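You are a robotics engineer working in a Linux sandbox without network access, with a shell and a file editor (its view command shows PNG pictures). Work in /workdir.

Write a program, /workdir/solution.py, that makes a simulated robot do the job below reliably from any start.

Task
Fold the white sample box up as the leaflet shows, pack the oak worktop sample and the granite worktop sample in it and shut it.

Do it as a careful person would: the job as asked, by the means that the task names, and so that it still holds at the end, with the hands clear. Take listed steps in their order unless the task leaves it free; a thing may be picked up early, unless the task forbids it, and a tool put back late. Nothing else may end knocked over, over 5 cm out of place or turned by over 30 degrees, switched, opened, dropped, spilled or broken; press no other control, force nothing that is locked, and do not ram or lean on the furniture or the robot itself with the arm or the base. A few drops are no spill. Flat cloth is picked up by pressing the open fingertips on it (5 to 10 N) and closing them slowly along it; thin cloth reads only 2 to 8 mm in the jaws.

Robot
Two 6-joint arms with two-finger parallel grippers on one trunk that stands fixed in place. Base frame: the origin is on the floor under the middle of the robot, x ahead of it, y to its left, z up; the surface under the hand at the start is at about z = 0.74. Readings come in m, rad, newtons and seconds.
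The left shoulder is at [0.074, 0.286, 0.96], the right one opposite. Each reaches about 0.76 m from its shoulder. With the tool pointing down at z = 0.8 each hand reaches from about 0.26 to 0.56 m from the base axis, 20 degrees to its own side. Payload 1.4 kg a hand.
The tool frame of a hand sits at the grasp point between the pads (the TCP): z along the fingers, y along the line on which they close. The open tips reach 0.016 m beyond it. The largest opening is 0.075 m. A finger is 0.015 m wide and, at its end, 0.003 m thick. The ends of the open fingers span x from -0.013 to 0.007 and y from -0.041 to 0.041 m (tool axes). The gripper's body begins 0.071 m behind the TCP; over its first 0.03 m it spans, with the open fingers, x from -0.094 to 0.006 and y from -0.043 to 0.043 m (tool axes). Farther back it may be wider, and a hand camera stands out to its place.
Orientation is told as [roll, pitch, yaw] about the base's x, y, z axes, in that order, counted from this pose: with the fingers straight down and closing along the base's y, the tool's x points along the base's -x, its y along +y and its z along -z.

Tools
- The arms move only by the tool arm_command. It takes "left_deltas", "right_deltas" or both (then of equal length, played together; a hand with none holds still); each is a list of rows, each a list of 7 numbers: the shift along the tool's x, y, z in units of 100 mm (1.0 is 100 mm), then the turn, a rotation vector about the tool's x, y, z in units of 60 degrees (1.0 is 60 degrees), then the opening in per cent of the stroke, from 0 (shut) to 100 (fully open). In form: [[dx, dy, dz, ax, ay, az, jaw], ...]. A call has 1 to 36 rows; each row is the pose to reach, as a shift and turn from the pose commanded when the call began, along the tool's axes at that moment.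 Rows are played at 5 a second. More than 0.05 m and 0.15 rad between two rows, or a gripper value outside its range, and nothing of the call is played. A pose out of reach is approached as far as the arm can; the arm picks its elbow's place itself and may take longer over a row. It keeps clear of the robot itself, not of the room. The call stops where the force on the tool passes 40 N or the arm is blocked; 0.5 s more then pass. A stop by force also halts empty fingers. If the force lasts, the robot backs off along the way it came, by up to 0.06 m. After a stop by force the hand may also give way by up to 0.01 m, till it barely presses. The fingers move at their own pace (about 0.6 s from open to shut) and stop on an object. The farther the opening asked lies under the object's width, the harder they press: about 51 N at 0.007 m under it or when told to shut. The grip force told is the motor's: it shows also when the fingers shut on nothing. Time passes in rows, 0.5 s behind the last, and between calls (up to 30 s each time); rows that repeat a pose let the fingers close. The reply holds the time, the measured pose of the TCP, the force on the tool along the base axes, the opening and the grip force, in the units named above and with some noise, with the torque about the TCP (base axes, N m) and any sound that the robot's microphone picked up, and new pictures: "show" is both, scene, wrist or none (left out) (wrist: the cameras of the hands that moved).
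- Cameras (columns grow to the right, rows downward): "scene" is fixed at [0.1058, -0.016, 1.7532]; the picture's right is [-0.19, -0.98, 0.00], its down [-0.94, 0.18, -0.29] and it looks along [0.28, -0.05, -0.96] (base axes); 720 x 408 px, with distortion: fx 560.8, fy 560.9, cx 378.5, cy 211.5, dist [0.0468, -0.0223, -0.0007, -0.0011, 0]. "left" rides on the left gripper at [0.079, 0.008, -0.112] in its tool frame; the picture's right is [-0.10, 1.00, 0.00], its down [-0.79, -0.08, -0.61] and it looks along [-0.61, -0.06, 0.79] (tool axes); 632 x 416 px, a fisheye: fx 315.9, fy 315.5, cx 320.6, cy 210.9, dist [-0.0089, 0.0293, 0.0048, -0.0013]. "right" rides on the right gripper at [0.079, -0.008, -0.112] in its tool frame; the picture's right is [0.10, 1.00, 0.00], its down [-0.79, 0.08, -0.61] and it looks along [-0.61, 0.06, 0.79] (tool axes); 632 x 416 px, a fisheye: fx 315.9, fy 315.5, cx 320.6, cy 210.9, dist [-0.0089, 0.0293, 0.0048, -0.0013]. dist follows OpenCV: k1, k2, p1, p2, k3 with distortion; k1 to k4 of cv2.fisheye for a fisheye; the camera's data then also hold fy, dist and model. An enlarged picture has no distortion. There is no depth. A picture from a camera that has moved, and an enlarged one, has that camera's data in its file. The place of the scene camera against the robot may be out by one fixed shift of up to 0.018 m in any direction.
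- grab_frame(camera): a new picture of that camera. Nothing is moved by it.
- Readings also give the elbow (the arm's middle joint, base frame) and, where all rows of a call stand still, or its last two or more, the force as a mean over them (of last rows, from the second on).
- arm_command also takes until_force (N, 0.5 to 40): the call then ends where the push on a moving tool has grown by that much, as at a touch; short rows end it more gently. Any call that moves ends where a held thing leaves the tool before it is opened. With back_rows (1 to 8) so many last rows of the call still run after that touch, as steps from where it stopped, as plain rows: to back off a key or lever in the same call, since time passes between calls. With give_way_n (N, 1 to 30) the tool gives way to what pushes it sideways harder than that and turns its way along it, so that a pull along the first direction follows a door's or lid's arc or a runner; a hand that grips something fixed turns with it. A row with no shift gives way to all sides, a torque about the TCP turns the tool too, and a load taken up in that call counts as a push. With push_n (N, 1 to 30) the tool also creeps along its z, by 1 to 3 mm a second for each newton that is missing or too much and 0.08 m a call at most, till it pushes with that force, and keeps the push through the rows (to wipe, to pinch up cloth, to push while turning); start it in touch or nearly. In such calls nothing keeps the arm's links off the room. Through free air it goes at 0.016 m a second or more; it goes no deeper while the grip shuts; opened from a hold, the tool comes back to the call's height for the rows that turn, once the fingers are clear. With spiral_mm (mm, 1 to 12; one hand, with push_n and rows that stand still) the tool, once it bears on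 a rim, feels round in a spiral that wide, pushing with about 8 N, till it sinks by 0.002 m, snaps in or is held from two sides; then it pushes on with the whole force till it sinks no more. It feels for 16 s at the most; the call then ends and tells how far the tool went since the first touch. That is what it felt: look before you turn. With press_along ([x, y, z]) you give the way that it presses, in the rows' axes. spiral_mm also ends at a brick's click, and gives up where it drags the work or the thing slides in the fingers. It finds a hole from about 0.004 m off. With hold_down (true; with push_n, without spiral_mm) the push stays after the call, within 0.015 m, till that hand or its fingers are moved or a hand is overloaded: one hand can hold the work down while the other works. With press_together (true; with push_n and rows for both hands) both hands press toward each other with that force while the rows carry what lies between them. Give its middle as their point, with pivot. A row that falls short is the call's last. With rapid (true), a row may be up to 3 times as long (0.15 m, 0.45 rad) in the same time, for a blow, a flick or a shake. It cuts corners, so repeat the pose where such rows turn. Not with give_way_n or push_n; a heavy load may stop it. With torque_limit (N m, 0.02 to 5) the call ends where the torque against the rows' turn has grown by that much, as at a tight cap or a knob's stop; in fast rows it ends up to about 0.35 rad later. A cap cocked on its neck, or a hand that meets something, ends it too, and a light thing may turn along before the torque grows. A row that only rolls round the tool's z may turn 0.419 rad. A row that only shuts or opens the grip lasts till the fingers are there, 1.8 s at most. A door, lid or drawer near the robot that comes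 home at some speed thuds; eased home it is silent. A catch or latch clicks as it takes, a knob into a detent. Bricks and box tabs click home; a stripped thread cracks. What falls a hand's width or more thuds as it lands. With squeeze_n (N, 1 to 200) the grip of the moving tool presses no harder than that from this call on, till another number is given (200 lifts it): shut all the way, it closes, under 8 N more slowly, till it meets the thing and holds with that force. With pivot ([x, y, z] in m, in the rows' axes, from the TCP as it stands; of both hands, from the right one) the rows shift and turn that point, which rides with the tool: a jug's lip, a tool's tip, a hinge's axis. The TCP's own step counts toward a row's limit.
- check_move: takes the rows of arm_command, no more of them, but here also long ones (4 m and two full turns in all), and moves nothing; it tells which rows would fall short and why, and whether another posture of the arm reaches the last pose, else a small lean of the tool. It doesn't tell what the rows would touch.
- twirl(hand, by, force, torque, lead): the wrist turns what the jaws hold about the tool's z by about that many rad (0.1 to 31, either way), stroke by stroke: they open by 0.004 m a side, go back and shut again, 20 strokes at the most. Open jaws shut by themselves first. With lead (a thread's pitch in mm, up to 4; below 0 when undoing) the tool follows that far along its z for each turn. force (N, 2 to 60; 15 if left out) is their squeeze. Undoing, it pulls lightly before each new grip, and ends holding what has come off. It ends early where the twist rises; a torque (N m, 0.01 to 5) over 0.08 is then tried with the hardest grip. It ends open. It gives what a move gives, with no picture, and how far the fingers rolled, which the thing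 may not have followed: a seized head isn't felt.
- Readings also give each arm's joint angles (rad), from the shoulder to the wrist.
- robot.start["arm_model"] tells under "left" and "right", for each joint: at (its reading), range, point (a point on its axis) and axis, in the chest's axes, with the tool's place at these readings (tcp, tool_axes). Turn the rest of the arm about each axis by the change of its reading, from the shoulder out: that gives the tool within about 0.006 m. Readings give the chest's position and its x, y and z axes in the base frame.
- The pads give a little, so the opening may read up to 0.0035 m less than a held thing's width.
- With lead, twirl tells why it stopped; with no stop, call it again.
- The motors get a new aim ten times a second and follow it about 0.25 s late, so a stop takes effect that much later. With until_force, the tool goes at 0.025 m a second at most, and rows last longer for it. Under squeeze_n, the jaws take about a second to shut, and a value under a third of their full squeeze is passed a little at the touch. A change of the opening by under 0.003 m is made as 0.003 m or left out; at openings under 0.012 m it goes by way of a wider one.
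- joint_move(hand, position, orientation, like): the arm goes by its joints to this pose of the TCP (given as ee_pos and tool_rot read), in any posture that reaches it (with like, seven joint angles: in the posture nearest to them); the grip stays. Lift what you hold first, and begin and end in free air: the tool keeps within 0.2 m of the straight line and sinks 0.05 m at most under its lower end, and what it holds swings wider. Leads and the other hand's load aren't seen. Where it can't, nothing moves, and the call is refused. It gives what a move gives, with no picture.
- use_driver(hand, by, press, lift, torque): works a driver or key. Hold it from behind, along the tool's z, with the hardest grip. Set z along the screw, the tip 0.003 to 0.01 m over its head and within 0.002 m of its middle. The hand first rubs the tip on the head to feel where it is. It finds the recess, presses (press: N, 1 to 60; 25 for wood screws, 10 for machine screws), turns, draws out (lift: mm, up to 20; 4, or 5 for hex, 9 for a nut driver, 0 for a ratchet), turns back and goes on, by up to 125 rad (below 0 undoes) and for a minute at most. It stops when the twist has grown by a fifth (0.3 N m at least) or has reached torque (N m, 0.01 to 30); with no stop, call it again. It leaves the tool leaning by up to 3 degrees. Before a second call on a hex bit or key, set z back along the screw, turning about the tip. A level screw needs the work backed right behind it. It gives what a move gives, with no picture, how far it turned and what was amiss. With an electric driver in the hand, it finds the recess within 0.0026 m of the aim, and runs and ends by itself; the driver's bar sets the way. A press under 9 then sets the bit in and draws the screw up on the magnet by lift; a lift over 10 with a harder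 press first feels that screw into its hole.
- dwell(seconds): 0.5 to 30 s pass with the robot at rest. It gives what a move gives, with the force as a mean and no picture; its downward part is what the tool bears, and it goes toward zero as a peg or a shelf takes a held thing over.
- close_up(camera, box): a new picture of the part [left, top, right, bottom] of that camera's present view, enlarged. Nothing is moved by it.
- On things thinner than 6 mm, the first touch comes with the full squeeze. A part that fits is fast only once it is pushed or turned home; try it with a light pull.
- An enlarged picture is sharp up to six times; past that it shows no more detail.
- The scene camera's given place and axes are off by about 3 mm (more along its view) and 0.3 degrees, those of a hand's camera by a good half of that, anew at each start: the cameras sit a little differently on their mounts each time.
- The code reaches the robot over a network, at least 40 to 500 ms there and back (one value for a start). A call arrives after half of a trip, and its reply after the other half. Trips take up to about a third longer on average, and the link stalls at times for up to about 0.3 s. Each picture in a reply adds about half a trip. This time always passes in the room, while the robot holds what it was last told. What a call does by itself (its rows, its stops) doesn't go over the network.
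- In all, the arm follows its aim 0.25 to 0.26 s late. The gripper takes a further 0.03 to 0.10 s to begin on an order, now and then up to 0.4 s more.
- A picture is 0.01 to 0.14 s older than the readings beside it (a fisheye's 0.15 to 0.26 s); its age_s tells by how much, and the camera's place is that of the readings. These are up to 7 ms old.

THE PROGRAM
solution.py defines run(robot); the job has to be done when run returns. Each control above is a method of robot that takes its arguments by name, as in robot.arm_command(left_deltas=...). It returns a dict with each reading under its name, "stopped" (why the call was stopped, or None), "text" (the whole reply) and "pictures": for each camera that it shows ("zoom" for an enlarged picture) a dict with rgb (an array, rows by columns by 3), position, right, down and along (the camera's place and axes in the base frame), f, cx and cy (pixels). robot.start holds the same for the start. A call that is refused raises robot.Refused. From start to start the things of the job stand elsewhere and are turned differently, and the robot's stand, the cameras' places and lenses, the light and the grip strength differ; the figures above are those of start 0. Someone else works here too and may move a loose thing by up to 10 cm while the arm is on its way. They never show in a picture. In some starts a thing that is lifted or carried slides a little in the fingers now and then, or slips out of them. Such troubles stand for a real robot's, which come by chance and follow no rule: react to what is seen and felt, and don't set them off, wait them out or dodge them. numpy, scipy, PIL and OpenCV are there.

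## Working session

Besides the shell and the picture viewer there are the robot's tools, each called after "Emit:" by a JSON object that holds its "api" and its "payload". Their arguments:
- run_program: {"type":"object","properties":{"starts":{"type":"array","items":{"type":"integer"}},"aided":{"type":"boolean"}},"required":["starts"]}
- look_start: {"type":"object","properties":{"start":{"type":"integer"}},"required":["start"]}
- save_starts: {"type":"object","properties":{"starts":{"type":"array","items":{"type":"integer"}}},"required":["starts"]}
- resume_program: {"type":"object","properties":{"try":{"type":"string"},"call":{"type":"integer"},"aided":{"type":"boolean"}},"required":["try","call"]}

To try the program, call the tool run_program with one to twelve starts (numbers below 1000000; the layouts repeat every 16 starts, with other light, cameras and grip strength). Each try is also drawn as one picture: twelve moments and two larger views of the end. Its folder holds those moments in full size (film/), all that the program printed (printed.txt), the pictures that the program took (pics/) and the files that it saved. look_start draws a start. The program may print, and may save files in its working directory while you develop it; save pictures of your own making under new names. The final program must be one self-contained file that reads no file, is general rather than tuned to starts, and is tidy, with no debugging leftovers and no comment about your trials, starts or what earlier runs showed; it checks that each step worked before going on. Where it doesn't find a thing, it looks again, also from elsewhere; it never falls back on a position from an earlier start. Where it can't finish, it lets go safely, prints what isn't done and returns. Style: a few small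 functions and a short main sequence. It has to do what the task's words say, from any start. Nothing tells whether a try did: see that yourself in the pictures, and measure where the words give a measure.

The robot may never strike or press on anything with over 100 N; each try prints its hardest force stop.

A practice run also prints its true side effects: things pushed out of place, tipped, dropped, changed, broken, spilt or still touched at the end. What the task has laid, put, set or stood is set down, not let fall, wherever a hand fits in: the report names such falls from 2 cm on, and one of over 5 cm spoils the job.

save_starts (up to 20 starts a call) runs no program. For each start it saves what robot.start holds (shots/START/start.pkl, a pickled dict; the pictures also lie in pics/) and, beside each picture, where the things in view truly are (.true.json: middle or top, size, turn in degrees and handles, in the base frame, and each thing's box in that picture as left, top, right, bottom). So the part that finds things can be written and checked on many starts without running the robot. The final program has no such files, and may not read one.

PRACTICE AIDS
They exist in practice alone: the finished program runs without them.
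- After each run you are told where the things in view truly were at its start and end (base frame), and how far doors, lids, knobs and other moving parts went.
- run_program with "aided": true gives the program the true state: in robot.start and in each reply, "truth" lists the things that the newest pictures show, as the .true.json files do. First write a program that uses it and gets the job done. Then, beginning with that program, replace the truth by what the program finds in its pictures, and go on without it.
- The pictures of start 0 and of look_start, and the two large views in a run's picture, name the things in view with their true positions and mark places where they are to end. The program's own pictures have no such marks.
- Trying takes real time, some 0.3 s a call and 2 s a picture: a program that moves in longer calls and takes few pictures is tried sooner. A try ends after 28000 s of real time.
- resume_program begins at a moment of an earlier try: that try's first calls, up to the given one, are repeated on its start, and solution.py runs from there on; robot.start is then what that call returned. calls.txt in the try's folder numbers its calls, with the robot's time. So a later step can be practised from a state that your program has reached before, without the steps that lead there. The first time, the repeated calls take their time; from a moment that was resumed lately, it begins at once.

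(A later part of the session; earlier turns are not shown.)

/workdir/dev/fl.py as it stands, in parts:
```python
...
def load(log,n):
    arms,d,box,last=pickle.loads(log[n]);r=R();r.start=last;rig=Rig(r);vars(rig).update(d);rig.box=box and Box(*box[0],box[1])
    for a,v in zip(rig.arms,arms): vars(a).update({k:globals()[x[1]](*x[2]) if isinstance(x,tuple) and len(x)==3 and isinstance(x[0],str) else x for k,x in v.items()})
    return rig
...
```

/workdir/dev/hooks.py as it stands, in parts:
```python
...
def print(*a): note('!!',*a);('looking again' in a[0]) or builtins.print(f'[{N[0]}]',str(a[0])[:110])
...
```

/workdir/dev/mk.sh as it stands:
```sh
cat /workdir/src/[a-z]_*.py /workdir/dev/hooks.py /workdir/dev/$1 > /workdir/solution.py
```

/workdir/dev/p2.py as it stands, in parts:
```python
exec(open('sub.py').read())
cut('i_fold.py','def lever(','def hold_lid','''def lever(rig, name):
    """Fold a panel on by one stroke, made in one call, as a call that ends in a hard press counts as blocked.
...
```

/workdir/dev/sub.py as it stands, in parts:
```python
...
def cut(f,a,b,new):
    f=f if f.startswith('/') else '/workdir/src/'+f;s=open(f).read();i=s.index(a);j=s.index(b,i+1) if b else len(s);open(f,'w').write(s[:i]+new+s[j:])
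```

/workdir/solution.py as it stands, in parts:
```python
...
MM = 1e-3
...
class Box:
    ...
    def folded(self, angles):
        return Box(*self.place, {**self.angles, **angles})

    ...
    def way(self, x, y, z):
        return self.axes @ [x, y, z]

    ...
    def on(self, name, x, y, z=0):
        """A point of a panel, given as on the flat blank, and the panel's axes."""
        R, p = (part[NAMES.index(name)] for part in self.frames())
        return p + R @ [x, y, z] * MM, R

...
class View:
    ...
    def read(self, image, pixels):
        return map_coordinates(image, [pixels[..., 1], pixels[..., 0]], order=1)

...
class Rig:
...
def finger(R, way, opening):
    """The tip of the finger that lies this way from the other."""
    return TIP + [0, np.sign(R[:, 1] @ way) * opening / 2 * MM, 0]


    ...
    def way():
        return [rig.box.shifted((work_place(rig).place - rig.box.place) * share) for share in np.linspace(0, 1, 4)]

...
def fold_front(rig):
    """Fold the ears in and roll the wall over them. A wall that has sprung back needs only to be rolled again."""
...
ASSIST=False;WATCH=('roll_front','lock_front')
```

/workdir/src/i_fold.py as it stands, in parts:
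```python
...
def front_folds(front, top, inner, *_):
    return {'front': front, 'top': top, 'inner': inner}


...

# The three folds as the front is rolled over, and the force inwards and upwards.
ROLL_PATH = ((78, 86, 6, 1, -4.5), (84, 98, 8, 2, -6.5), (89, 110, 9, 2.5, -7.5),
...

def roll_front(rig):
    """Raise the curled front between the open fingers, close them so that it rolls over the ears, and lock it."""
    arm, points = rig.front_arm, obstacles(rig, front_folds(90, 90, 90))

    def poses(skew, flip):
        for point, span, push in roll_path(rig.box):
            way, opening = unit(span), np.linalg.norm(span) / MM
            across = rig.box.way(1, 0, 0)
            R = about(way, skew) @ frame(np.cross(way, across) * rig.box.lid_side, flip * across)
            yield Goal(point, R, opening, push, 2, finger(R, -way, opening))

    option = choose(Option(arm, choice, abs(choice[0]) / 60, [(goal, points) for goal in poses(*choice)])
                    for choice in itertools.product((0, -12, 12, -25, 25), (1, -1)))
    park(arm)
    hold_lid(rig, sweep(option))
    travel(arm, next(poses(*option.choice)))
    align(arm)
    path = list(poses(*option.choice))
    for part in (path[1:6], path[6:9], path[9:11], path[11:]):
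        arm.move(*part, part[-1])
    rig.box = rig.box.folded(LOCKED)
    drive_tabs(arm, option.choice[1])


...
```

```bash
cd /workdir/dev; cat > t1.py <<'E'
import pickle,sys
L=pickle.load(open('../runs/168_start156/log.pkl','rb'))
print(type(L),len(L))
for i in range(286,297):
    e=L[i]
    print(i,type(e), (list(e.keys()) if isinstance(e,dict) else [type(x) for x in e]))
    break
E
python3 t1.py; sed -n 1,200p hooks.py | cut -c1-200
```

```text
<class 'list'> 597
286 <class 'bytes'> [<class 'int'>, <class 'int'>, <class 'int'>, <class 'int'>, <class 'int'>, <class 'int'>, <class 'int'>, <class 'int'>, <class 'int'>, <class 'int'>, <class 'int'>, <class 'int'>, <class 'int'>, <class 'int'>, <class 'int'>, <class 'int'>, <class 'int'>, <class 'int'>, <class 'int'>, <class 'int'>, <class 'int'>, <class 'int'>, <class 'int'>, <class 'int'>, <class 'int'>, <class 'int'>, <class 'int'>, <class 'int'>, <class 'int'>, <class 'int'>, <class 'int'>, <class 'int'>, <class 'int'>, <class 'int'>, <class 'int'>, <class 'int'>, <class 'int'>, <class 'int'>, <class 'int'>, <class 'int'>, <class 'int'>, <class 'int'>, <class 'int'>, <class 'int'>, <class 'int'>, <class 'int'>, <class 'int'>, <class 'int'>, <class 'int'>, <class 'int'>, <class 'int'>, <class 'int'>, <class 'int'>, <class 'int'>, <class 'int'>, <class 'int'>, <class 'int'>, <class 'int'>, <class 'int'>, <class 'int'>, <class 'int'>, <class 'int'>, <class 'int'>, <class 'int'>, <class 'int'>, <class 'int'>, <class 'int'>, <class 'int'>, <class 'int'>, <class 'int'>, <class 'int'>, <class 'int'>, <class 'int'>, <class 'int'>, <class 'int'>, <class 'int'>, <class 'int'>, <class 'int'>, <class 'int'>, <class 'int'>, <class 'int'>, <class 'int'>, <class 'int'>, <class 'int'>, <class 'int'>, <class 'int'>, <class 'int'>,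 <class 'int'>, <class 'int'>, <class 'int'>, <class 'int'>, <class 'int'>, <class 'int'>, <class 'int'>, <class 'int'>, <class 'int'>, <class 'int'>, <class 'int'>, <class 'int'>, <class 'int'>, <class 'int'>, <class 'int'>, <class 'int'>, <class 'int'>, <class 'int'>, <class 'int'>, <class 'int'>, <class 'int'>, <class 'int'>, <class 'int'>, <class 'int'>, <class 'int'>, <class 'int'>, <class 'int'>, <class 'int'>, <class 'int'>, <class 'int'>, <class 'int'>, <class 'int'>, <class 'int'>, <class 'int'>, <class 'int'>, <class 'int'>, <class 'int'>, <class 'int'>, <class 'int'>, <class 'int'>, <class 'int'>, <class 'int'>, <class 'int'>, <class 'int'>, <class 'int'>, <class 'int'>, <class 'int'>, <class 'int'>, <class 'int'>, <class 'int'>, <class 'int'>, <class 'int'>, <class 'int'>, <class 'int'>, <class 'int'>, <class 'int'>, <class 'int'>, <class 'int'>, <class 'int'>, <class 'int'>, <class 'int'>, <class 'int'>, <class 'int'>, <class 'int'>, <class 'int'>, <class 'int'>, <class 'int'>, <class 'int'>, <class 'int'>, <class 'int'>, <class 'int'>, <class 'int'>, <class 'int'>, <class 'int'>, <class 'int'>, <class 'int'>, <class 'int'>, <class 'int'>, <class 'int'>, <class 'int'>, <class 'int'>, <class 'int'>, <class 'int'>, <class 'int'>, <class 'int'>, <class 'int'>, <class 'int'>, <class 'int'>, <class 'int'>, <class 'int'>, <class 'int'>, <class 'int'>, <class 'int'>, <class 'int'>, <class 'int'>, <class 'int'>, <class 'int'>, <class 'int'>, <class 'int'>, <class 'int'>, <class 'int'>, <class 'int'>, <class 'int'>, <class 'int'>, <class 'int'>, <class 'int'>, <class 'int'>, <class 'int'>, <class 'int'>, <class 'int'>, <class 'int'>, <class 'int'>, <class 'int'>, <class 'int'>, <class 'int'>, <class 'int'>, <class 'int'>, <class 'int'>, <class 'int'>, <class 'int'>,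 <class 'int'>, <class 'int'>, <class 'int'>, <class 'int'>, <class 'int'>, <class 'int'>, <class 'int'>, <class 'int'>, <class 'int'>, <class 'int'>, <class 'int'>, <class 'int'>, <class 'int'>, <class 'int'>, <class 'int'>, <class 'int'>, <class 'int'>, <class 'int'>, <class 'int'>, <class 'int'>, <class 'int'>, <class 'int'>, <class 'int'>, <class 'int'>, <class 'int'>, <class 'int'>, <class 'int'>, <class 'int'>, <class 'int'>, <class 'int'>, <class 'int'>, <class 'int'>, <class 'int'>, <class 'int'>, <class 'int'>, <class 'int'>, <class 'int'>, <class 'int'>, <class 'int'>, <class 'int'>, <class 'int'>, <class 'int'>, <class 'int'>, <class 'int'>, <class 'int'>, <class 'int'>, <class 'int'>, <class 'int'>, <class 'int'>, <class 'int'>, <class 'int'>, <class 'int'>, <class 'int'>, <class 'int'>, <class 'int'>, <class 'int'>, <class 'int'>, <class 'int'>, <class 'int'>, <class 'int'>, <class 'int'>, <class 'int'>, <class 'int'>, <class 'int'>, <class 'int'>, <class 'int'>, <class 'int'>, <class 'int'>, <class 'int'>, <class 'int'>, <class 'int'>, <class 'int'>, <class 'int'>, <class 'int'>, <class 'int'>, <class 'int'>, <class 'int'>, <class 'int'>, <class 'int'>, <class 'int'>, <class 'int'>, <class 'int'>, <class 'int'>, <class 'int'>, <class 'int'>, <class 'int'>, <class 'int'>, <class 'int'>, <class 'int'>, <class 'int'>, <class 'int'>, <class 'int'>, <class 'int'>, <class 'int'>, <class 'int'>, <class 'int'>, <class 'int'>, <class 'int'>, <class 'int'>, <class 'int'>, <class 'int'>, <class 'int'>, <class 'int'>, <class 'int'>, <class 'int'>, <class 'int'>, <class 'int'>, <class 'int'>, <class 'int'>, <class 'int'>, <class 'int'>, <class 'int'>, <class 'int'>, <class 'int'>, <class 'int'>, <class 'int'>, <class 'int'>, <class 'int'>, <class 'int'>, <class 'int'>,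 <class 'int'>, <class 'int'>, <class 'int'>, <class 'int'>, <class 'int'>, <class 'int'>, <class 'int'>, <class 'int'>, <class 'int'>, <class 'int'>, <class 'int'>, <class 'int'>, <class 'int'>, <class 'int'>, <class 'int'>, <class 'int'>, <class 'int'>, <class 'int'>, <class 'int'>, <class 'int'>, <class 'int'>, <class 'int'>, <class 'int'>, <class 'int'>, <class 'int'>, <class 'int'>, <class 'int'>, <class 'int'>, <class 'int'>, <class 'int'>, <class 'int'>, <class 'int'>, <class 'int'>, <class 'int'>, <class 'int'>, <class 'int'>, <class 'int'>, <class 'int'>, <class 'int'>, <class 'int'>, <class 'int'>, <class 'int'>, <class 'int'>, <class 'int'>, <class 'int'>, <class 'int'>, <class 'int'>, <class 'int'>, <class 'int'>, <class 'int'>, <class 'int'>, <class 'int'>, <class 'int'>, <class 'int'>, <class 'int'>, <class 'int'>, <class 'int'>, <class 'int'>, <class 'int'>, <class 'int'>, <class 'int'>, <class 'int'>, <class 'int'>, <class 'int'>, <class 'int'>, <class 'int'>, <class 'int'>, <class 'int'>, <class 'int'>, <class 'int'>, <class 'int'>, <class 'int'>, <class 'int'>, <class 'int'>, <class 'int'>, <class 'int'>, <class 'int'>, <class 'int'>, <class 'int'>, <class 'int'>, <class 'int'>, <class 'int'>, <class 'int'>, <class 'int'>, <class 'int'>, <class 'int'>, <class 'int'>, <class 'int'>, <class 'int'>, <class 'int'>, <class 'int'>, <class 'int'>, <class 'int'>, <class 'int'>, <class 'int'>, <class 'int'>, <class 'int'>, <class 'int'>, <class 'int'>, <class 'int'>, <class 'int'>, <class 'int'>, <class 'int'>, <class 'int'>, <class 'int'>, <class 'int'>, <class 'int'>, <class 'int'>, <class 'int'>, <class 'int'>, <class 'int'>, <class 'int'>, <class 'int'>, <class 'int'>, <class 'int'>, <class 'int'>, <class 'int'>, <class 'int'>, <class 'int'>, <class 'int'>,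 <class 'int'>, <class 'int'>, <class 'int'>, <class 'int'>, <class 'int'>, <class 'int'>, <class 'int'>, <class 'int'>, <class 'int'>, <class 'int'>, <class 'int'>, <class 'int'>, <class 'int'>, <class 'int'>, <class 'int'>, <class 'int'>, <class 'int'>, <class 'int'>, <class 'int'>, <class 'int'>, <class 'int'>, <class 'int'>, <class 'int'>, <class 'int'>, <class 'int'>, <class 'int'>, <class 'int'>, <class 'int'>, <class 'int'>, <class 'int'>, <class 'int'>, <class 'int'>, <class 'int'>, <class 'int'>, <class 'int'>, <class 'int'>, <class 'int'>, <class 'int'>, <class 'int'>, <class 'int'>, <class 'int'>, <class 'int'>, <class 'int'>, <class 'int'>, <class 'int'>, <class 'int'>, <class 'int'>, <class 'int'>, <class 'int'>, <class 'int'>, <class 'int'>, <class 'int'>, <class 'int'>, <class 'int'>, <class 'int'>, <class 'int'>, <class 'int'>, <class 'int'>, <class 'int'>, <class 'int'>, <class 'int'>, <class 'int'>, <class 'int'>, <class 'int'>, <class 'int'>, <class 'int'>, <class 'int'>, <class 'int'>, <class 'int'>, <class 'int'>, <class 'int'>, <class 'int'>, <class 'int'>, <class 'int'>, <class 'int'>, <class 'int'>, <class 'int'>, <class 'int'>, <class 'int'>, <class 'int'>, <class 'int'>, <class 'int'>, <class 'int'>, <class 'int'>, <class 'int'>, <class 'int'>, <class 'int'>, <class 'int'>, <class 'int'>, <class 'int'>, <class 'int'>, <class 'int'>, <class 'int'>, <class 'int'>, <class 'int'>, <class 'int'>, <class 'int'>, <class 'int'>, <class 'int'>, <class 'int'>, <class 'int'>, <class 'int'>, <class 'int'>, <class 'int'>, <class 'int'>, <class 'int'>, <class 'int'>, <class 'int'>, <class 'int'>, <class 'int'>, <class 'int'>, <class 'int'>, <class 'int'>, <class 'int'>, <class 'int'>, <class 'int'>, <class 'int'>, <class 'int'>, <class 'int'>, <class 'int'>,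 <class 'int'>, <class 'int'>, <class 'int'>, <class 'int'>, <class 'int'>, <class 'int'>, <class 'int'>, <class 'int'>, <class 'int'>, <class 'int'>, <class 'int'>, <class 'int'>, <class 'int'>, <class 'int'>, <class 'int'>, <class 'int'>, <class 'int'>, <class 'int'>, <class 'int'>, <class 'int'>, <class 'int'>, <class 'int'>, <class 'int'>, <class 'int'>, <class 'int'>, <class 'int'>, <class 'int'>, <class 'int'>, <class 'int'>, <class 'int'>, <class 'int'>, <class 'int'>, <class 'int'>, <class 'int'>, <class 'int'>, <class 'int'>, <class 'int'>, <class 'int'>, <class 'int'>, <class 'int'>, <class 'int'>, <class 'int'>, <class 'int'>, <class 'int'>, <class 'int'>, <class 'int'>, <class 'int'>, <class 'int'>, <class 'int'>, <class 'int'>, <class 'int'>, <class 'int'>, <class 'int'>, <class 'int'>, <class 'int'>, <class 'int'>, <class 'int'>, <class 'int'>, <class 'int'>, <class 'int'>, <class 'int'>, <class 'int'>, <class 'int'>, <class 'int'>, <class 'int'>, <class 'int'>, <class 'int'>, <class 'int'>, <class 'int'>, <class 'int'>, <class 'int'>, <class 'int'>, <class 'int'>, <class 'int'>, <class 'int'>, <class 'int'>, <class 'int'>, <class 'int'>, <class 'int'>, <class 'int'>, <class 'int'>, <class 'int'>, <class 'int'>, <class 'int'>, <class 'int'>, <class 'int'>, <class 'int'>, <class 'int'>, <class 'int'>, <class 'int'>, <class 'int'>, <class 'int'>, <class 'int'>, <class 'int'>, <class 'int'>, <class 'int'>, <class 'int'>, <class 'int'>, <class 'int'>, <class 'int'>, <class 'int'>, <class 'int'>, <class 'int'>, <class 'int'>, <class 'int'>, <class 'int'>, <class 'int'>, <class 'int'>, <class 'int'>, <class 'int'>, <class 'int'>, <class 'int'>, <class 'int'>, <class 'int'>, <class 'int'>, <class 'int'>, <class 'int'>, <class 'int'>, <class 'int'>, <class 'int'>,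 <class 'int'>, <class 'int'>, <class 'int'>, <class 'int'>, <class 'int'>, <class 'int'>, <class 'int'>, <class 'int'>, <class 'int'>, <class 'int'>, <class 'int'>, <class 'int'>, <class 'int'>, <class 'int'>, <class 'int'>, <class 'int'>, <class 'int'>, <class 'int'>, <class 'int'>, <class 'int'>, <class 'int'>, <class 'int'>, <class 'int'>, <class 'int'>, <class 'int'>, <class 'int'>, <class 'int'>, <class 'int'>, <class 'int'>, <class 'int'>, <class 'int'>, <class 'int'>, <class 'int'>, <class 'int'>, <class 'int'>, <class 'int'>, <class 'int'>, <class 'int'>, <class 'int'>, <class 'int'>, <class 'int'>, <class 'int'>, <class 'int'>, <class 'int'>, <class 'int'>, <class 'int'>, <class 'int'>, <class 'int'>, <class 'int'>, <class 'int'>, <class 'int'>, <class 'int'>, <class 'int'>, <class 'int'>, <class 'int'>, <class 'int'>, <class 'int'>, <class 'int'>, <class 'int'>, <class 'int'>, <class 'int'>, <class 'int'>, <class 'int'>, <class 'int'>, <class 'int'>, <class 'int'>, <class 'int'>, <class 'int'>, <class 'int'>, <class 'int'>, <class 'int'>, <class 'int'>, <class 'int'>, <class 'int'>, <class 'int'>, <class 'int'>, <class 'int'>, <class 'int'>, <class 'int'>, <class 'int'>, <class 'int'>, <class 'int'>, <class 'int'>, <class 'int'>, <class 'int'>, <class 'int'>, <class 'int'>, <class 'int'>, <class 'int'>, <class 'int'>, <class 'int'>, <class 'int'>, <class 'int'>, <class 'int'>, <class 'int'>, <class 'int'>, <class 'int'>, <class 'int'>, <class 'int'>, <class 'int'>, <class 'int'>, <class 'int'>, <class 'int'>, <class 'int'>, <class 'int'>, <class 'int'>, <class 'int'>, <class 'int'>, <class 'int'>, <class 'int'>, <class 'int'>, <class 'int'>, <class 'int'>, <class 'int'>, <class 'int'>, <class 'int'>, <class 'int'>, <class 'int'>, <class 'int'>, <class 'int'>,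 <class 'int'>, <class 'int'>, <class 'int'>, <class 'int'>, <class 'int'>, <class 'int'>, <class 'int'>, <class 'int'>, <class 'int'>, <class 'int'>, <class 'int'>, <class 'int'>, <class 'int'>, <class 'int'>, <class 'int'>, <class 'int'>, <class 'int'>, <class 'int'>, <class 'int'>, <class 'int'>, <class 'int'>, <class 'int'>, <class 'int'>, <class 'int'>, <class 'int'>, <class 'int'>, <class 'int'>, <class 'int'>, <class 'int'>, <class 'int'>, <class 'int'>, <class 'int'>, <class 'int'>, <class 'int'>, <class 'int'>, <class 'int'>, <class 'int'>, <class 'int'>, <class 'int'>, <class 'int'>, <class 'int'>, <class 'int'>, <class 'int'>, <class 'int'>, <class 'int'>, <class 'int'>, <class 'int'>, <class 'int'>, <class 'int'>, <class 'int'>, <class 'int'>, <class 'int'>, <class 'int'>, <class 'int'>, <class 'int'>, <class 'int'>, <class 'int'>, <class 'int'>, <class 'int'>, <class 'int'>, <class 'int'>, <class 'int'>, <class 'int'>, <class 'int'>, <class 'int'>, <class 'int'>, <class 'int'>, <class 'int'>, <class 'int'>, <class 'int'>, <class 'int'>, <class 'int'>, <class 'int'>, <class 'int'>, <class 'int'>, <class 'int'>, <class 'int'>, <class 'int'>, <class 'int'>, <class 'int'>, <class 'int'>, <class 'int'>, <class 'int'>, <class 'int'>, <class 'int'>, <class 'int'>, <class 'int'>, <class 'int'>, <class 'int'>, <class 'int'>, <class 'int'>, <class 'int'>, <class 'int'>, <class 'int'>, <class 'int'>, <class 'int'>, <class 'int'>, <class 'int'>, <class 'int'>, <class 'int'>, <class 'int'>, <class 'int'>, <class 'int'>, <class 'int'>, <class 'int'>, <class 'int'>, <class 'int'>, <class 'int'>, <class 'int'>, <class 'int'>, <class 'int'>, <class 'int'>, <class 'int'>, <class 'int'>, <class 'int'>, <class 'int'>, <class 'int'>, <class 'int'>, <class 'int'>, <class 'int'>,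 <class 'int'>, <class 'int'>, <class 'int'>, <class 'int'>, <class 'int'>, <class 'int'>, <class 'int'>, <class 'int'>, <class 'int'>, <class 'int'>, <class 'int'>, <class 'int'>, <class 'int'>, <class 'int'>, <class 'int'>, <class 'int'>, <class 'int'>, <class 'int'>, <class 'int'>, <class 'int'>, <class 'int'>, <class 'int'>, <class 'int'>, <class 'int'>, <class 'int'>, <class 'int'>, <class 'int'>, <class 'int'>, <class 'int'>, <class 'int'>, <class 'int'>, <class 'int'>, <class 'int'>, <class 'int'>, <class 'int'>, <class 'int'>, <class 'int'>, <class 'int'>, <class 'int'>, <class 'int'>, <class 'int'>, <class 'int'>, <class 'int'>, <class 'int'>, <class 'int'>, <class 'int'>, <class 'int'>, <class 'int'>, <class 'int'>, <class 'int'>, <class 'int'>, <class 'int'>, <class 'int'>, <class 'int'>, <class 'int'>, <class 'int'>, <class 'int'>, <class 'int'>, <class 'int'>, <class 'int'>, <class 'int'>, <class 'int'>, <class 'int'>, <class 'int'>, <class 'int'>, <class 'int'>, <class 'int'>, <class 'int'>, <class 'int'>, <class 'int'>, <clas< truncated 189189 characters > <class 'int'>, <class 'int'>, <class 'int'>, <class 'int'>, <class 'int'>, <class 'int'>, <class 'int'>, <class 'int'>, <class 'int'>, <class 'int'>, <class 'int'>, <class 'int'>, <class 'int'>, <class 'int'>, <class 'int'>, <class 'int'>, <class 'int'>, <class 'int'>, <class 'int'>, <class 'int'>, <class 'int'>, <class 'int'>, <class 'int'>, <class 'int'>, <class 'int'>, <class 'int'>, <class 'int'>, <class 'int'>, <class 'int'>, <class 'int'>, <class 'int'>, <class 'int'>, <class 'int'>, <class 'int'>, <class 'int'>, <class 'int'>, <class 'int'>, <class 'int'>, <class 'int'>, <class 'int'>, <class 'int'>, <class 'int'>, <class 'int'>, <class 'int'>, <class 'int'>, <class 'int'>, <class 'int'>, <class 'int'>,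 <class 'int'>, <class 'int'>, <class 'int'>, <class 'int'>, <class 'int'>, <class 'int'>, <class 'int'>, <class 'int'>, <class 'int'>, <class 'int'>, <class 'int'>, <class 'int'>, <class 'int'>, <class 'int'>, <class 'int'>, <class 'int'>, <class 'int'>, <class 'int'>, <class 'int'>, <class 'int'>, <class 'int'>, <class 'int'>, <class 'int'>, <class 'int'>, <class 'int'>, <class 'int'>, <class 'int'>, <class 'int'>, <class 'int'>, <class 'int'>, <class 'int'>, <class 'int'>, <class 'int'>, <class 'int'>, <class 'int'>, <class 'int'>, <class 'int'>, <class 'int'>, <class 'int'>, <class 'int'>, <class 'int'>, <class 'int'>, <class 'int'>, <class 'int'>, <class 'int'>, <class 'int'>, <class 'int'>, <class 'int'>, <class 'int'>, <class 'int'>, <class 'int'>, <class 'int'>, <class 'int'>, <class 'int'>, <class 'int'>, <class 'int'>, <class 'int'>, <class 'int'>, <class 'int'>, <class 'int'>, <class 'int'>, <class 'int'>, <class 'int'>, <class 'int'>, <class 'int'>, <class 'int'>, <class 'int'>, <class 'int'>, <class 'int'>, <class 'int'>, <class 'int'>, <class 'int'>, <class 'int'>, <class 'int'>, <class 'int'>, <class 'int'>, <class 'int'>, <class 'int'>, <class 'int'>, <class 'int'>, <class 'int'>, <class 'int'>, <class 'int'>, <class 'int'>, <class 'int'>, <class 'int'>, <class 'int'>, <class 'int'>, <class 'int'>, <class 'int'>, <class 'int'>, <class 'int'>, <class 'int'>, <class 'int'>, <class 'int'>, <class 'int'>, <class 'int'>, <class 'int'>, <class 'int'>, <class 'int'>, <class 'int'>, <class 'int'>, <class 'int'>, <class 'int'>, <class 'int'>, <class 'int'>, <class 'int'>, <class 'int'>, <class 'int'>, <class 'int'>, <class 'int'>, <class 'int'>, <class 'int'>, <class 'int'>, <class 'int'>, <class 'int'>, <class 'int'>, <class 'int'>, <class 'int'>, <class 'int'>,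 <class 'int'>, <class 'int'>, <class 'int'>, <class 'int'>, <class 'int'>, <class 'int'>, <class 'int'>, <class 'int'>, <class 'int'>, <class 'int'>, <class 'int'>, <class 'int'>, <class 'int'>, <class 'int'>, <class 'int'>, <class 'int'>, <class 'int'>, <class 'int'>, <class 'int'>, <class 'int'>, <class 'int'>, <class 'int'>, <class 'int'>, <class 'int'>, <class 'int'>, <class 'int'>, <class 'int'>, <class 'int'>, <class 'int'>, <class 'int'>, <class 'int'>, <class 'int'>, <class 'int'>, <class 'int'>, <class 'int'>, <class 'int'>, <class 'int'>, <class 'int'>, <class 'int'>, <class 'int'>, <class 'int'>, <class 'int'>, <class 'int'>, <class 'int'>, <class 'int'>, <class 'int'>, <class 'int'>, <class 'int'>, <class 'int'>, <class 'int'>, <class 'int'>, <class 'int'>, <class 'int'>, <class 'int'>, <class 'int'>, <class 'int'>, <class 'int'>, <class 'int'>, <class 'int'>, <class 'int'>, <class 'int'>, <class 'int'>, <class 'int'>, <class 'int'>, <class 'int'>, <class 'int'>, <class 'int'>, <class 'int'>, <class 'int'>, <class 'int'>, <class 'int'>, <class 'int'>, <class 'int'>, <class 'int'>, <class 'int'>, <class 'int'>, <class 'int'>, <class 'int'>, <class 'int'>, <class 'int'>, <class 'int'>, <class 'int'>, <class 'int'>, <class 'int'>, <class 'int'>, <class 'int'>, <class 'int'>, <class 'int'>, <class 'int'>, <class 'int'>, <class 'int'>, <class 'int'>, <class 'int'>, <class 'int'>, <class 'int'>, <class 'int'>, <class 'int'>, <class 'int'>, <class 'int'>, <class 'int'>, <class 'int'>, <class 'int'>, <class 'int'>, <class 'int'>, <class 'int'>, <class 'int'>, <class 'int'>, <class 'int'>, <class 'int'>, <class 'int'>, <class 'int'>, <class 'int'>, <class 'int'>, <class 'int'>, <class 'int'>, <class 'int'>, <class 'int'>, <class 'int'>, <class 'int'>, <class 'int'>,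 <class 'int'>, <class 'int'>, <class 'int'>, <class 'int'>, <class 'int'>, <class 'int'>, <class 'int'>, <class 'int'>, <class 'int'>, <class 'int'>, <class 'int'>, <class 'int'>, <class 'int'>, <class 'int'>, <class 'int'>, <class 'int'>, <class 'int'>, <class 'int'>, <class 'int'>, <class 'int'>, <class 'int'>, <class 'int'>, <class 'int'>, <class 'int'>, <class 'int'>, <class 'int'>, <class 'int'>, <class 'int'>, <class 'int'>, <class 'int'>, <class 'int'>, <class 'int'>, <class 'int'>, <class 'int'>, <class 'int'>, <class 'int'>, <class 'int'>, <class 'int'>, <class 'int'>, <class 'int'>, <class 'int'>, <class 'int'>, <class 'int'>, <class 'int'>, <class 'int'>, <class 'int'>, <class 'int'>, <class 'int'>, <class 'int'>, <class 'int'>, <class 'int'>, <class 'int'>, <class 'int'>, <class 'int'>, <class 'int'>, <class 'int'>, <class 'int'>, <class 'int'>, <class 'int'>, <class 'int'>, <class 'int'>, <class 'int'>, <class 'int'>, <class 'int'>, <class 'int'>, <class 'int'>, <class 'int'>, <class 'int'>, <class 'int'>, <class 'int'>, <class 'int'>, <class 'int'>, <class 'int'>, <class 'int'>, <class 'int'>, <class 'int'>, <class 'int'>, <class 'int'>, <class 'int'>, <class 'int'>, <class 'int'>, <class 'int'>, <class 'int'>, <class 'int'>, <class 'int'>, <class 'int'>, <class 'int'>, <class 'int'>, <class 'int'>, <class 'int'>, <class 'int'>, <class 'int'>, <class 'int'>, <class 'int'>, <class 'int'>, <class 'int'>, <class 'int'>, <class 'int'>, <class 'int'>, <class 'int'>, <class 'int'>, <class 'int'>, <class 'int'>, <class 'int'>, <class 'int'>, <class 'int'>, <class 'int'>, <class 'int'>, <class 'int'>, <class 'int'>, <class 'int'>, <class 'int'>, <class 'int'>, <class 'int'>, <class 'int'>, <class 'int'>, <class 'int'>, <class 'int'>, <class 'int'>, <class 'int'>,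 <class 'int'>, <class 'int'>, <class 'int'>, <class 'int'>, <class 'int'>, <class 'int'>, <class 'int'>, <class 'int'>, <class 'int'>, <class 'int'>, <class 'int'>, <class 'int'>, <class 'int'>, <class 'int'>, <class 'int'>, <class 'int'>, <class 'int'>, <class 'int'>, <class 'int'>, <class 'int'>, <class 'int'>, <class 'int'>, <class 'int'>, <class 'int'>, <class 'int'>, <class 'int'>, <class 'int'>, <class 'int'>, <class 'int'>, <class 'int'>, <class 'int'>, <class 'int'>, <class 'int'>, <class 'int'>, <class 'int'>, <class 'int'>, <class 'int'>, <class 'int'>, <class 'int'>, <class 'int'>, <class 'int'>, <class 'int'>, <class 'int'>, <class 'int'>, <class 'int'>, <class 'int'>, <class 'int'>, <class 'int'>, <class 'int'>, <class 'int'>, <class 'int'>, <class 'int'>, <class 'int'>, <class 'int'>, <class 'int'>, <class 'int'>, <class 'int'>, <class 'int'>, <class 'int'>, <class 'int'>, <class 'int'>, <class 'int'>, <class 'int'>, <class 'int'>, <class 'int'>, <class 'int'>, <class 'int'>, <class 'int'>, <class 'int'>, <class 'int'>, <class 'int'>, <class 'int'>, <class 'int'>, <class 'int'>, <class 'int'>, <class 'int'>, <class 'int'>, <class 'int'>, <class 'int'>, <class 'int'>, <class 'int'>, <class 'int'>, <class 'int'>, <class 'int'>, <class 'int'>, <class 'int'>, <class 'int'>, <class 'int'>, <class 'int'>, <class 'int'>, <class 'int'>, <class 'int'>]


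# ---- development hooks
import pickle, time, traceback, builtins
np.set_printoptions(precision=1, suppress=True, linewidth=200)
LOG=[];VIEWS=[];N=[0];TRUTH=[{},{}];RIG=[None];ASSIST=False;FROM=None;WATCH=();DBG=open('dbg.txt','w')
def note(*a): builtins.print(f'[{N[0]}]',*a,file=DBG,flush=True)
def print(*a): note('!!',*a);('looking again' in a[0]) or builtins.print(f'[{N[0]}]',str(a[0])[:110])
TN={'left side':'near side','right side':'far side','left front ear':'near front ear','right front ear':'far front ear','left back ear':'near back ear','right back ear':'far back ear','front wall':'fr
def tr(r):
    T=r['truth'] if isinstance(r['truth'],list) else r['truth']['things']
    return {t['name'].replace('white sample box','box').replace('box ',''):t for t in T}
def tangles(T,side):
    A={TN[k]:t['now'] for k,t in T.items() if k in TN}
    return A if side>0 else {k.replace('near','X').replace('far','near').replace('X','far'):v for k,v in A.items()}
def ab(k): return ''.join(w[0] for w in k.split()) if ' ' in k else k
def plain(x):
    if isinstance(x,tuple) and hasattr(x,'_fields'): return ('NT',type(x).__name__,tuple(x))
    return x
def state(rig):
    return pickle.dumps(([{k:plain(v) for k,v in vars(a).items() if k!='rig'} for a in rig.arms],{k:np.packbits(v) if k=='bare' else v for k,v in vars(rig).items() if k not in('robot','arms','last','b
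def restore(robot,run,n):
    log=pickle.load(open(f'/workdir/runs/{run}/log.pkl','rb'));arms,d,box,last=pickle.loads(log[n])
    assert abs(last['time_s']-robot.start['time_s'])<25,(last['time_s'],robot.start['time_s'])
    st=robot.start;robot.start=last;rig=Rig(robot);robot.start=st;d['bare']=np.unpackbits(d['bare'])[:rig.bare.size].reshape(rig.bare.shape)>0;vars(rig).update(d);rig.box=box and Box(*box[0],box[1])
    for a,v in zip(rig.arms,arms): vars(a).update({k:globals()[x[1]](*x[2]) if isinstance(x,tuple) and len(x)==3 and isinstance(x[0],str) else x for k,x in v.items()})
    LOG[:]=log[:n];N[0]=n;return rig
def stack(): return [f.name for f in traceback.extract_stack()]
_call=Rig.call
def call(self,tool,**kw):
    LOG.append(state(self));RIG[0]=self
    try: r=_call(self,tool,**kw)
    except Setback: LOG.pop();raise
    N[0]+=1
    if r.get('stopped'): note('STOP',r['stopped'][:90],stack()[-5:-2])
    if 'out of reach' in r['text']: note([l[:150] for l in r['text'].split('\n') if 'out of reach' in l])
    if re.search('heard',r['text']): note(re.findall('heard.{0,30}',r['text']))
    if tool=='joint_move': note('swing')
    if tool=='grab_frame' and 'truth' in r: TRUTH[:]=[{**TRUTH[0],**tr(r)},tr(r)]
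    return r
Rig.call=call
_play=Rig.play
def play(self,paths,**kw):
    try: _play(self,paths,**kw)
    finally:
        S=stack()
        if set(S)&set(WATCH) and 'travel' not in S:
            for a in paths: where(a,[s for s in S if s not in('play','move')][-2])
            if 'truth' in self.last: peek(self)
Rig.play=play
_look=Arm.look
def look(self):
    v=_look(self);b=self.rig.box;v.n=N[0]
    VIEWS.append(dict(n=N[0],hand=self.name,lens=v.lens,jpg=cv2.imencode('.png',v.rgb)[1],mounted=v.mounted,pivot=v.pivot,free=np.packbits(v.free),joints=v.joints,mount=v.mount,box=b and (b.place,dict
Arm.look=look
def err(rig):
    b=TRUTH[0].get('box')
    if not b or not rig.box: return ''
    return f"err {(rig.box.place[:2]-b['centre'][:2])*1e3} {(rig.box.place[2]-b['yaw']+90)%180-90:.1f}"
def where(arm,tag='',tip=None):
    tip=(arm.aim.tip if arm.aim else TCP) if tip is None else tip;p,R=arm.pose(tip);B=arm.rig.box
    note(f"   {tag} {arm.name[0]} {B.axes.T@(p-B.centre)*1e3}"+(f" aim {B.axes.T@(arm.aim.point-B.centre)*1e3}" if arm.aim else '')+f" F {B.axes.T@arm.rig.last[arm.name+'_force']} o {arm.opening():.1f
def peek(rig,tag=''):
    old=tangles(TRUTH[0],rig.box.lid_side);rig.call('grab_frame',camera='scene')
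    note(f'   peek {tag}',err(rig),' '.join(f"{ab(k)}={t}" for k,t in tangles(TRUTH[1],rig.box.lid_side).items() if abs(t-(old.get(k) or 0))>1))
_align=align
def align(arm,steady=False):
    rig=arm.rig;b=rig.box
    try: _align(arm,steady)
    finally:
        d=(rig.box.place-b.place)*[1e3,1e3,1];e=arm.fix*[1e3,1e3,1e3,57,57,57]
        if WATCH or abs(np.r_[d[:2],e[:3]]).max()>3.5 or abs(d[2])>1.2 or not arm.fix.any(): note(' align',stack()[-3],arm.name[0],d,e,err(rig))
_best=best_fit
def best_fit(guesses,views,ranges):
    b=_best(guesses,views,ranges);views[0].rec.update(ranges=ranges,guesses=[(g.place,g.angles) for g in guesses]);AG[0]=b and [f'{agreement(b,v):.2f}' for v in views];return b
AG=[0]
_inspect=inspect
def inspect(rig,ranges,*expected):
    b=rig.box;view=_inspect(rig,ranges,*expected);A=tangles(TRUTH[0],b.lid_side);now=rig.box.angles
    note('see',' '.join(f"{ab(k)}={now[k]:.0f}"+(f"/{A[k]:.0f}" if k in A else '')+('*' if abs(now[k]-A.get(k,now[k]))>4 else '') for k in NAMES if k in ranges or abs(now[k]-A.get(k,now[k]))>4),'moved
    if ASSIST: rig.box=rig.box.folded({k:A[k] for k in A if abs(now[k]-A[k])>5 and k in ranges})
    return view
_sight=sight_samples
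def sight_samples(rig,view,names):
    f=_sight(rig,view,names)
    for n in names:
        t=TRUTH[1].get(n+' worktop sample');p=rig.samples.get(n)
        note(n,(p*[1e3,1e3,1] if n in f else 'none'),t and (f"err {(p[:2]-t['centre'][:2])*1e3} {(p[2]-t['yaw']+90)%180-90:.0f}" if n in f else t['centre']))
    return f
_choose=choose
def choose(options,busy=None):
    who=stack()[-3];o=_choose(options,busy)
    if WATCH and who!='face': note(' plan',who,o.arm.name,str(o.choice)[-60:],round(2-o.cost,2))
    return o
def main(rig):
    if rig.box is None: survey(rig);note('survey',err(rig),rig.table_edge,rig.table_sides,rig.leaflet)
    if not rig.samples: find_samples(rig,('oak','granite'))
    fold_box(rig);pack_samples(rig);shut_box(rig);print('done');park(*rig.arms)
def run(robot):
    rig=restore(robot,*FROM) if FROM else Rig(robot);t=time.time()
    try: main(rig)
    except (Unfinished,Setback) as e: print('END '+str(e));note([f.name for f in traceback.extract_tb(e.__traceback__)][2:])
    except Exception: print('CRASH');note(traceback.format_exc()[-1500:])
    note('real',round(time.time()-t));LOG.append(state(rig));pickle.dump(LOG,open('log.pkl','wb'));pickle.dump(VIEWS,open('views.pkl','wb'))
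def wall(arm,tag=''):
    rig=arm.rig;B=rig.box;p,R=arm.pose(TIP);F=B.axes.T@rig.last[arm.name+'_force'];g=rig.last[arm.name+'_grasp_force'];o=arm.opening()
    rig.call('grab_frame',camera='scene');A=tangles(TRUTH[0],B.lid_side);f,t,i=A['front'],A['top'],A['inner']
    note(f"{tag} {f:.1f}/{t:.1f}/{i:.1f} y={49*sin(f-90)+6.8*sin(t+f-90)+50*sin(270-f-t-i):.1f} o={o:.1f} g={g:.0f} p={B.axes.T@(p-B.centre)*1e3} F={F.round()}")
    return t
def stepwise(names,angles,every=1):
    _move=Arm.move
    def move(self,*goals,**kw):
        S=stack()
        if S[-3] not in names: return _move(self,*goals,**kw)
        for k in range(0,len(goals),every):
            _move(self,*goals[k:k+every],**kw);rig=self.rig;B=rig.box;o=self.opening();L=rig.last
            P=[B.axes.T@(self.pose(TIP+[0,s*o/2e3,0])[0]-B.centre)*1e3 for s in ((1,-1) if o>8 else (0,))];F=B.axes.T@L[self.name+'_force'];g=L[self.name+'_grasp_force']
            rig.call('grab_frame',camera='scene');A=tangles(TRUTH[0],B.lid_side);b=TRUTH[0]['box']
            note(self.name[0],k,*(p.round().astype(int) for p in P),f'o{o:.0f} g{g:.0f}',F.round().astype(int),*(f'{ab(a)}={A.get(a)}' for a in angles),(np.array(b['centre'][:2])*1e3).astype(int),b['y
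    Arm.move=move
```

```bash
cd /workdir/dev; cat > t1.py <<'E'
import pickle,sys
L=pickle.load(open('../runs/168_start156/log.pkl','rb'))
for i in (289,291,292,293,295):
    a,d,b,last=pickle.loads(L[i])
    print(i,{k:last[k] for k in last if k in('time_s','right_ee_pos','right_force','left_force','left_ee_pos','left_opening','stopped')})
a,d,b,last=pickle.loads(L[293]);print(str(last.get('text'))[:700])
E
python3 t1.py 2>&1 | cut -c1-700; grep -h "STOP.*40 N" ../runs/16[58]_start*/dbg.txt | sed 's/.*row [0-9]* //' | cut -c1-14 | sort | uniq -c; grep -h -A3 "STOP.*40 N" ../runs/16[58]_start*/dbg.txt | grep '!!' | cut -c1-80 | sed 's/^\[[0-9]*\]//' | sort | uniq -c; cat ../runs/167_start*/printed.txt | grep "40 N" | cut -c1-70
```

```text
289 {'stopped': None, 'time_s': 979.0, 'left_ee_pos': [0.367, 0.081, 0.776], 'left_force': [-2.1, 8.1, 7.8], 'left_opening': 0.0234, 'right_ee_pos': [0.3497, -0.1787, 0.7582], 'right_force': [0.6, 0.4, 16.1]}
291 {'stopped': None, 'time_s': 981.7, 'left_ee_pos': [0.368, 0.0848, 0.7786], 'left_force': [2.2, 3.3, 4.0], 'left_opening': 0.0175, 'right_ee_pos': [0.3497, -0.1788, 0.7582], 'right_force': [0.5, 1.1, 16.3]}
292 {'stopped': None, 'time_s': 981.7, 'left_ee_pos': [0.368, 0.0848, 0.7786], 'left_force': [2.2, 3.3, 4.0], 'left_opening': 0.0175, 'right_ee_pos': [0.3497, -0.1788, 0.7582], 'right_force': [0.5, 1.1, 16.3]}
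293 {'stopped': 'stopped in row 4 (right hand): the force on the tool passed its limit at 40 N (the readings are from after the stop); the commanded pose is now the measured one', 'time_s': 983.9, 'left_ee_pos': [0.3679, 0.0915, 0.7799], 'left_force': [-0.1, 0.7, -0.6], 'left_opening': 0.009, 'right_ee_pos': [0.3525, -0.1767, 0.7617], 'right_force': [-0.4, -0.9, 1.2]}
295 {'stopped': None, 'time_s': 986.8, 'left_ee_pos': [0.3681, 0.0912, 0.7804], 'left_force': [1.4, -2.5, -0.5], 'left_opening': 0.0749, 'right_ee_pos': [0.3525, -0.1768, 0.7616], 'right_force': [1.1, -0.7, 1.5]}
time_s: 983.9
left_ee_pos: [0.3679, 0.0915, 0.7799]
left_tool_rot: [-0.04, -0.079, -0.135]
left_force: [-0.1, 0.7, -0.6]
left_ft_torque: [0.01, 0.06, 0.03]
left_opening: 0.009
left_grasp_force: 16.8
left_joint angles: [0.546, 0.668, 0.0, 1.751, 0.634, 1.566, 0.41]
left_elbow: [0.2171, 0.2051, 1.1672]
right_ee_pos: [0.3525, -0.1767, 0.7617]
right_tool_rot: [0.0, -0.309, 1.471]
right_force: [-0.4, -0.9, 1.2]
right_ft_torque: [0.03, -0.03, 0.01]
right_opening: 0.0
right_grasp_force: 0.1
right_joint angles: [0.375, 0.459, 0.0, 2.204, 0.333, 1.297, -1.077]
right_elbow: [0.1881, -0.2499, 1.197]
left joints allow a turn about the tool's z of: [2.618, -1.571]
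chest position: [-0.0, -0.0001, 0.9602]

      4 (right hand): 
      1  !! fold the far side up: stopped in row 8 (right hand): the force on the to
      1  !! fold the near side up: stopped in row 4 (right hand): the force on the 
      1  !! roll the front wall over and lock it: stopped in row 4 (right hand): th
fold the near wing up: stopped in row 16 (left hand): the force on the
fold the near wing up: stopped in row 3 (left hand): the force on the 
fold the far wing up: stopped in row 18 (left hand): the force on the 
fold the far side up: stopped in row 22 (left hand): the force on the 
fold the far wing up: stopped in row 10 (left hand): the force on the 
fold the near side up: stopped in row 5 (right hand): the force on the
fold the near side up: stopped in row 3 (left hand): the force on the 
raise the front wall: stopped in row 7 (left hand): the force on the t
fold the near side up: stopped in row 4 (left hand): the force on the 
```

```bash
cd /workdir/dev; cat > t1.py <<'E'
exec(open('sub.py').read())
cut('i_fold.py',"# The three folds as the front is rolled over","def roll_front(rig):",'''# The three folds as the front is rolled over, and the force inwards and upwards: the first time, and once creased.
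ROLL_PATH = ((78, 86, 6, 1, -4.5), (84, 98, 8, 2, -6.5), (89, 110, 9, 2.5, -7.5),
             (90, 119, 12, 3, -7.5), (90, 120, 22, 3, -7), (90, 120, 31, 3, -7),
             (90, 102, 54, 3, -6), (90, 82, 80, 3, -5), (90, 66, 105, 3, -4))
REROLL_PATH = ((90, 66, 0, 9, -2), (90, 88, 8, 9, -2), (90, 106, 10, 8, -3),
               (90, 119, 12, 7, -4), (90, 120, 22, 6, -4), (90, 120, 31, 5, -4), *ROLL_PATH[6:])


def roll_path(box):
    """Rows of the outer fingertip's place, the span to the inner one and the force, for rolling the front over.

    A curled wall is raised by the inner finger. One that has sprung back lies too low for that, so the outer one does it.
    """
    def tips(*folds):
        shape = box.folded(front_folds(*folds))
        return shape.on('front', 0, -99.5, -1.5)[0], *shape.on('inner', 0, -162.3, -1.5)

    outer, inner, _ = tips(*ROLL_PATH[0])
    span, now = inner - outer, [box.angles[name] for name in ('front', 'top', 'inner')]
    sprung = now[2] >= 30
    opened = span * (1 + 0.3 * sprung)
    path = [(tips(*now)[1] - span + box.way(0, *shift) * MM, opened, None) for shift in ((-25, 45), (-22, 0))]
    if sprung:
        for front, force in ((now[0], 0), (66, 3), (80, 6)):
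            path.append((tips(front, 0, 0)[0], opened, box.way(0, force, -force / 4)))
    else:
        for *folds, force in ((*now, 0), (60, 64, 2, 1.2), (72, 75, 4, 3)):
            _, inner, R = tips(*folds)
            path.append((inner - span, span, force * R[:, 2]))
    for row in REROLL_PATH if sprung else ROLL_PATH:
        outer, inner, _ = tips(*row)
        path.append((outer, inner - outer, box.way(0, *row[3:])))
    return path


''')
E
cat sub.py; python3 t1.py; sed -n '/^# The three folds as the front is rolled/,/^def wall_pinch/p' ../src/i_fold.py | tail -32 | head -14
cat > h3.py <<'E'
FROM=('168_start156',307);ASSIST=False;WATCH=('roll_front','lock_front')
def main(rig):
    fold_front(rig);print('done')
E
sh mk.sh h3.py; python3 -c "import ast;ast.parse(open('/workdir/solution.py').read())"
```

```text
def sub(f,a,b,n=1):
    f=f if f.startswith('/') else '/workdir/src/'+f;s=open(f).read(); assert s.count(a)>=1,(f,a); open(f,'w').write(s.replace(a,b) if n==0 else s.replace(a,b,n))
def cut(f,a,b,new):
    f=f if f.startswith('/') else '/workdir/src/'+f;s=open(f).read();i=s.index(a);j=s.index(b,i+1) if b else len(s);open(f,'w').write(s[:i]+new+s[j:])
            path.append((inner - span, span, force * R[:, 2]))
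    for row in REROLL_PATH if sprung else ROLL_PATH:
        outer, inner, _ = tips(*row)
        path.append((outer, inner - outer, box.way(0, *row[3:])))
    return path


def roll_front(rig):
    """Raise the curled front between the open fingers, close them so that it rolls over the ears, and lock it."""
    arm, points = rig.front_arm, obstacles(rig, front_folds(90, 90, 90))

    def poses(skew, flip):
        for point, span, push in roll_path(rig.box):
            way, opening = unit(span), np.linalg.norm(span) / MM
```

Emit:
{"api": "resume_program", "payload": {"try": "168_start156", "call": 307, "aided": true}}

```text
start 156: the program ran to its end; ended at 1085 s after 40 calls; force stops 1, the hardest at 40 N; side effects: none; picture: runs/169_start156/film.png
truly, at the start (base frame, m): white sample box middle [0.372, -0.007, 0.741], turned 157.0 degrees; oak worktop sample middle [0.372, 0.215, 0.75], turned -11.0 degrees; white sample box inside top [0.371, -0.009, 0.743], turned 157.0 degrees; granite worktop sample middle [0.293, -0.443, 0.75], turned 84.0 degrees; white sample box right front ear middle [0.309, 0.13, 0.741], turned to -0.0 degrees (shut 90.0, open 0.0); white sample box lid middle [0.296, -0.19, 0.741], turned to 0.0 degrees (shut 90.0, open 0.0); white sample box left lid wing middle [0.388, -0.231, 0.741], turned to 0.0 degrees (shut 90.0, open 0.0); white sample box right side middle [0.269, 0.035, 0.741], turned to 0.0 degrees (shut 90.0, open 0.0); white sample box front wall middle [0.411, 0.086, 0.741], turned to -0.0 degrees (shut 90.0, open 0.0); white sample box lid flap middle [0.261, -0.274, 0.741], turned to 0.0 degrees (shut 90.0, open 0.0); white sample box wall top middle [0.422, 0.112, 0.741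], turned to -0.0 degrees (shut 90.0, open 0.0); white sample box inner wall middle [0.432, 0.137, 0.741], turned to 0.0 degrees (shut 90.0, open 0.0); white sample box back wall middle [0.333, -0.101, 0.741], turned to -0.0 degrees (shut 90.0, open 0.0); white sample box left back ear middle [0.436, -0.143, 0.741], turned to 0.0 degrees (shut 90.0, open 0.0); white sample box right lid wing middle [0.202, -0.154, 0.741], turned to 0.0 degrees (shut 90.0, open 0.0); white sample box right back ear middle [0.231, -0.058, 0.741], turned to 0.0 degrees (shut 90.0, open 0.0)
truly, at the end (base frame, m): white sample box middle [0.371, 0.025, 0.742], turned 175.0 degrees; oak worktop sample middle [0.483, 0.433, 0.75], turned 88.0 degrees; white sample box inside top [0.371, 0.023, 0.743], turned 175.0 degrees; granite worktop sample middle [0.293, -0.443, 0.75], turned 84.0 degrees; white sample box wall top middle [0.377, 0.098, 0.791], turned to 89.0 degrees (shut 90.0, open 0.0); white sample box inner wall middle [0.376, 0.094, 0.766], turned to 90.1 degrees (shut 90.0, open 0.0); white sample box front wall middle [0.377, 0.102, 0.766], turned to 89.4 degrees (shut 90.0, open 0.0); white sample box right side middle [0.284, 0.032, 0.766], turned to 89.1 degrees (shut 90.0, open 0.0); white sample box left side middle [0.457, 0.018, 0.766], turned to 89.1 degrees (shut 90.0, open 0.0); white sample box right back ear middle [0.267, -0.066, 0.766], turned to -19.2 degrees (shut 90.0, open 0.0); white sample box lid flap middle [0.348, -0.263, 0.742], turned to 0.2 degrees (shut 90.0, open 0.0); white sample box back wall middle [0.363, -0.076, 0.742], turned to -0.3 degrees (shut 90.0, open 0.0); white sample box left back ear middle [0.456, -0.082, 0.766], turned to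 -13.1 degrees (shut 90.0, open 0.0); white sample box right lid wing middle [0.255, -0.167, 0.742], turned to 0.2 degrees (shut 90.0, open 0.0); white sample box lid middle [0.355, -0.172, 0.741], turned to 0.3 degrees (shut 90.0, open 0.0); white sample box left lid wing middle [0.455, -0.183, 0.742], turned to 0.2 degrees (shut 90.0, open 0.0)
truly, parts that move: white sample box right front ear turns from 90 (shut) to 0 (open) degrees: -0 at the start, -19.2 to 160.7 on the way, 89.6 at the end; white sample box lid turns from 90 (shut) to 0 (open) degrees: 0 at the start, -0.2 to 2.3 on the way, 0.3 at the end; white sample box left lid wing turns from 90 (shut) to 0 (open) degrees: 0 at the start, 0 to 0.2 on the way, 0.2 at the end; white sample box right side turns from 90 (shut) to 0 (open) degrees: 0 at the start, 0 to 142.1 on the way, 89.1 at the end; white sample box front wall turns from 90 (shut) to 0 (open) degrees: -0 at the start, -0 to 90.6 on the way, 89.4 at the end; white sample box lid flap turns from 90 (shut) to 0 (open) degrees: 0 at the start, 0 to 0.2 on the way, 0.2 at the end; white sample box wall top turns from 90 (shut) to 0 (open) degrees: -0 at the start, -0.1 to 98.2 on the way, 89 at the end; white sample box inner wall turns from 90 (shut) to 0 (open) degrees: 0 at the start, -0.1 to 109 on the way, 90.1 at the end
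[347] done
```

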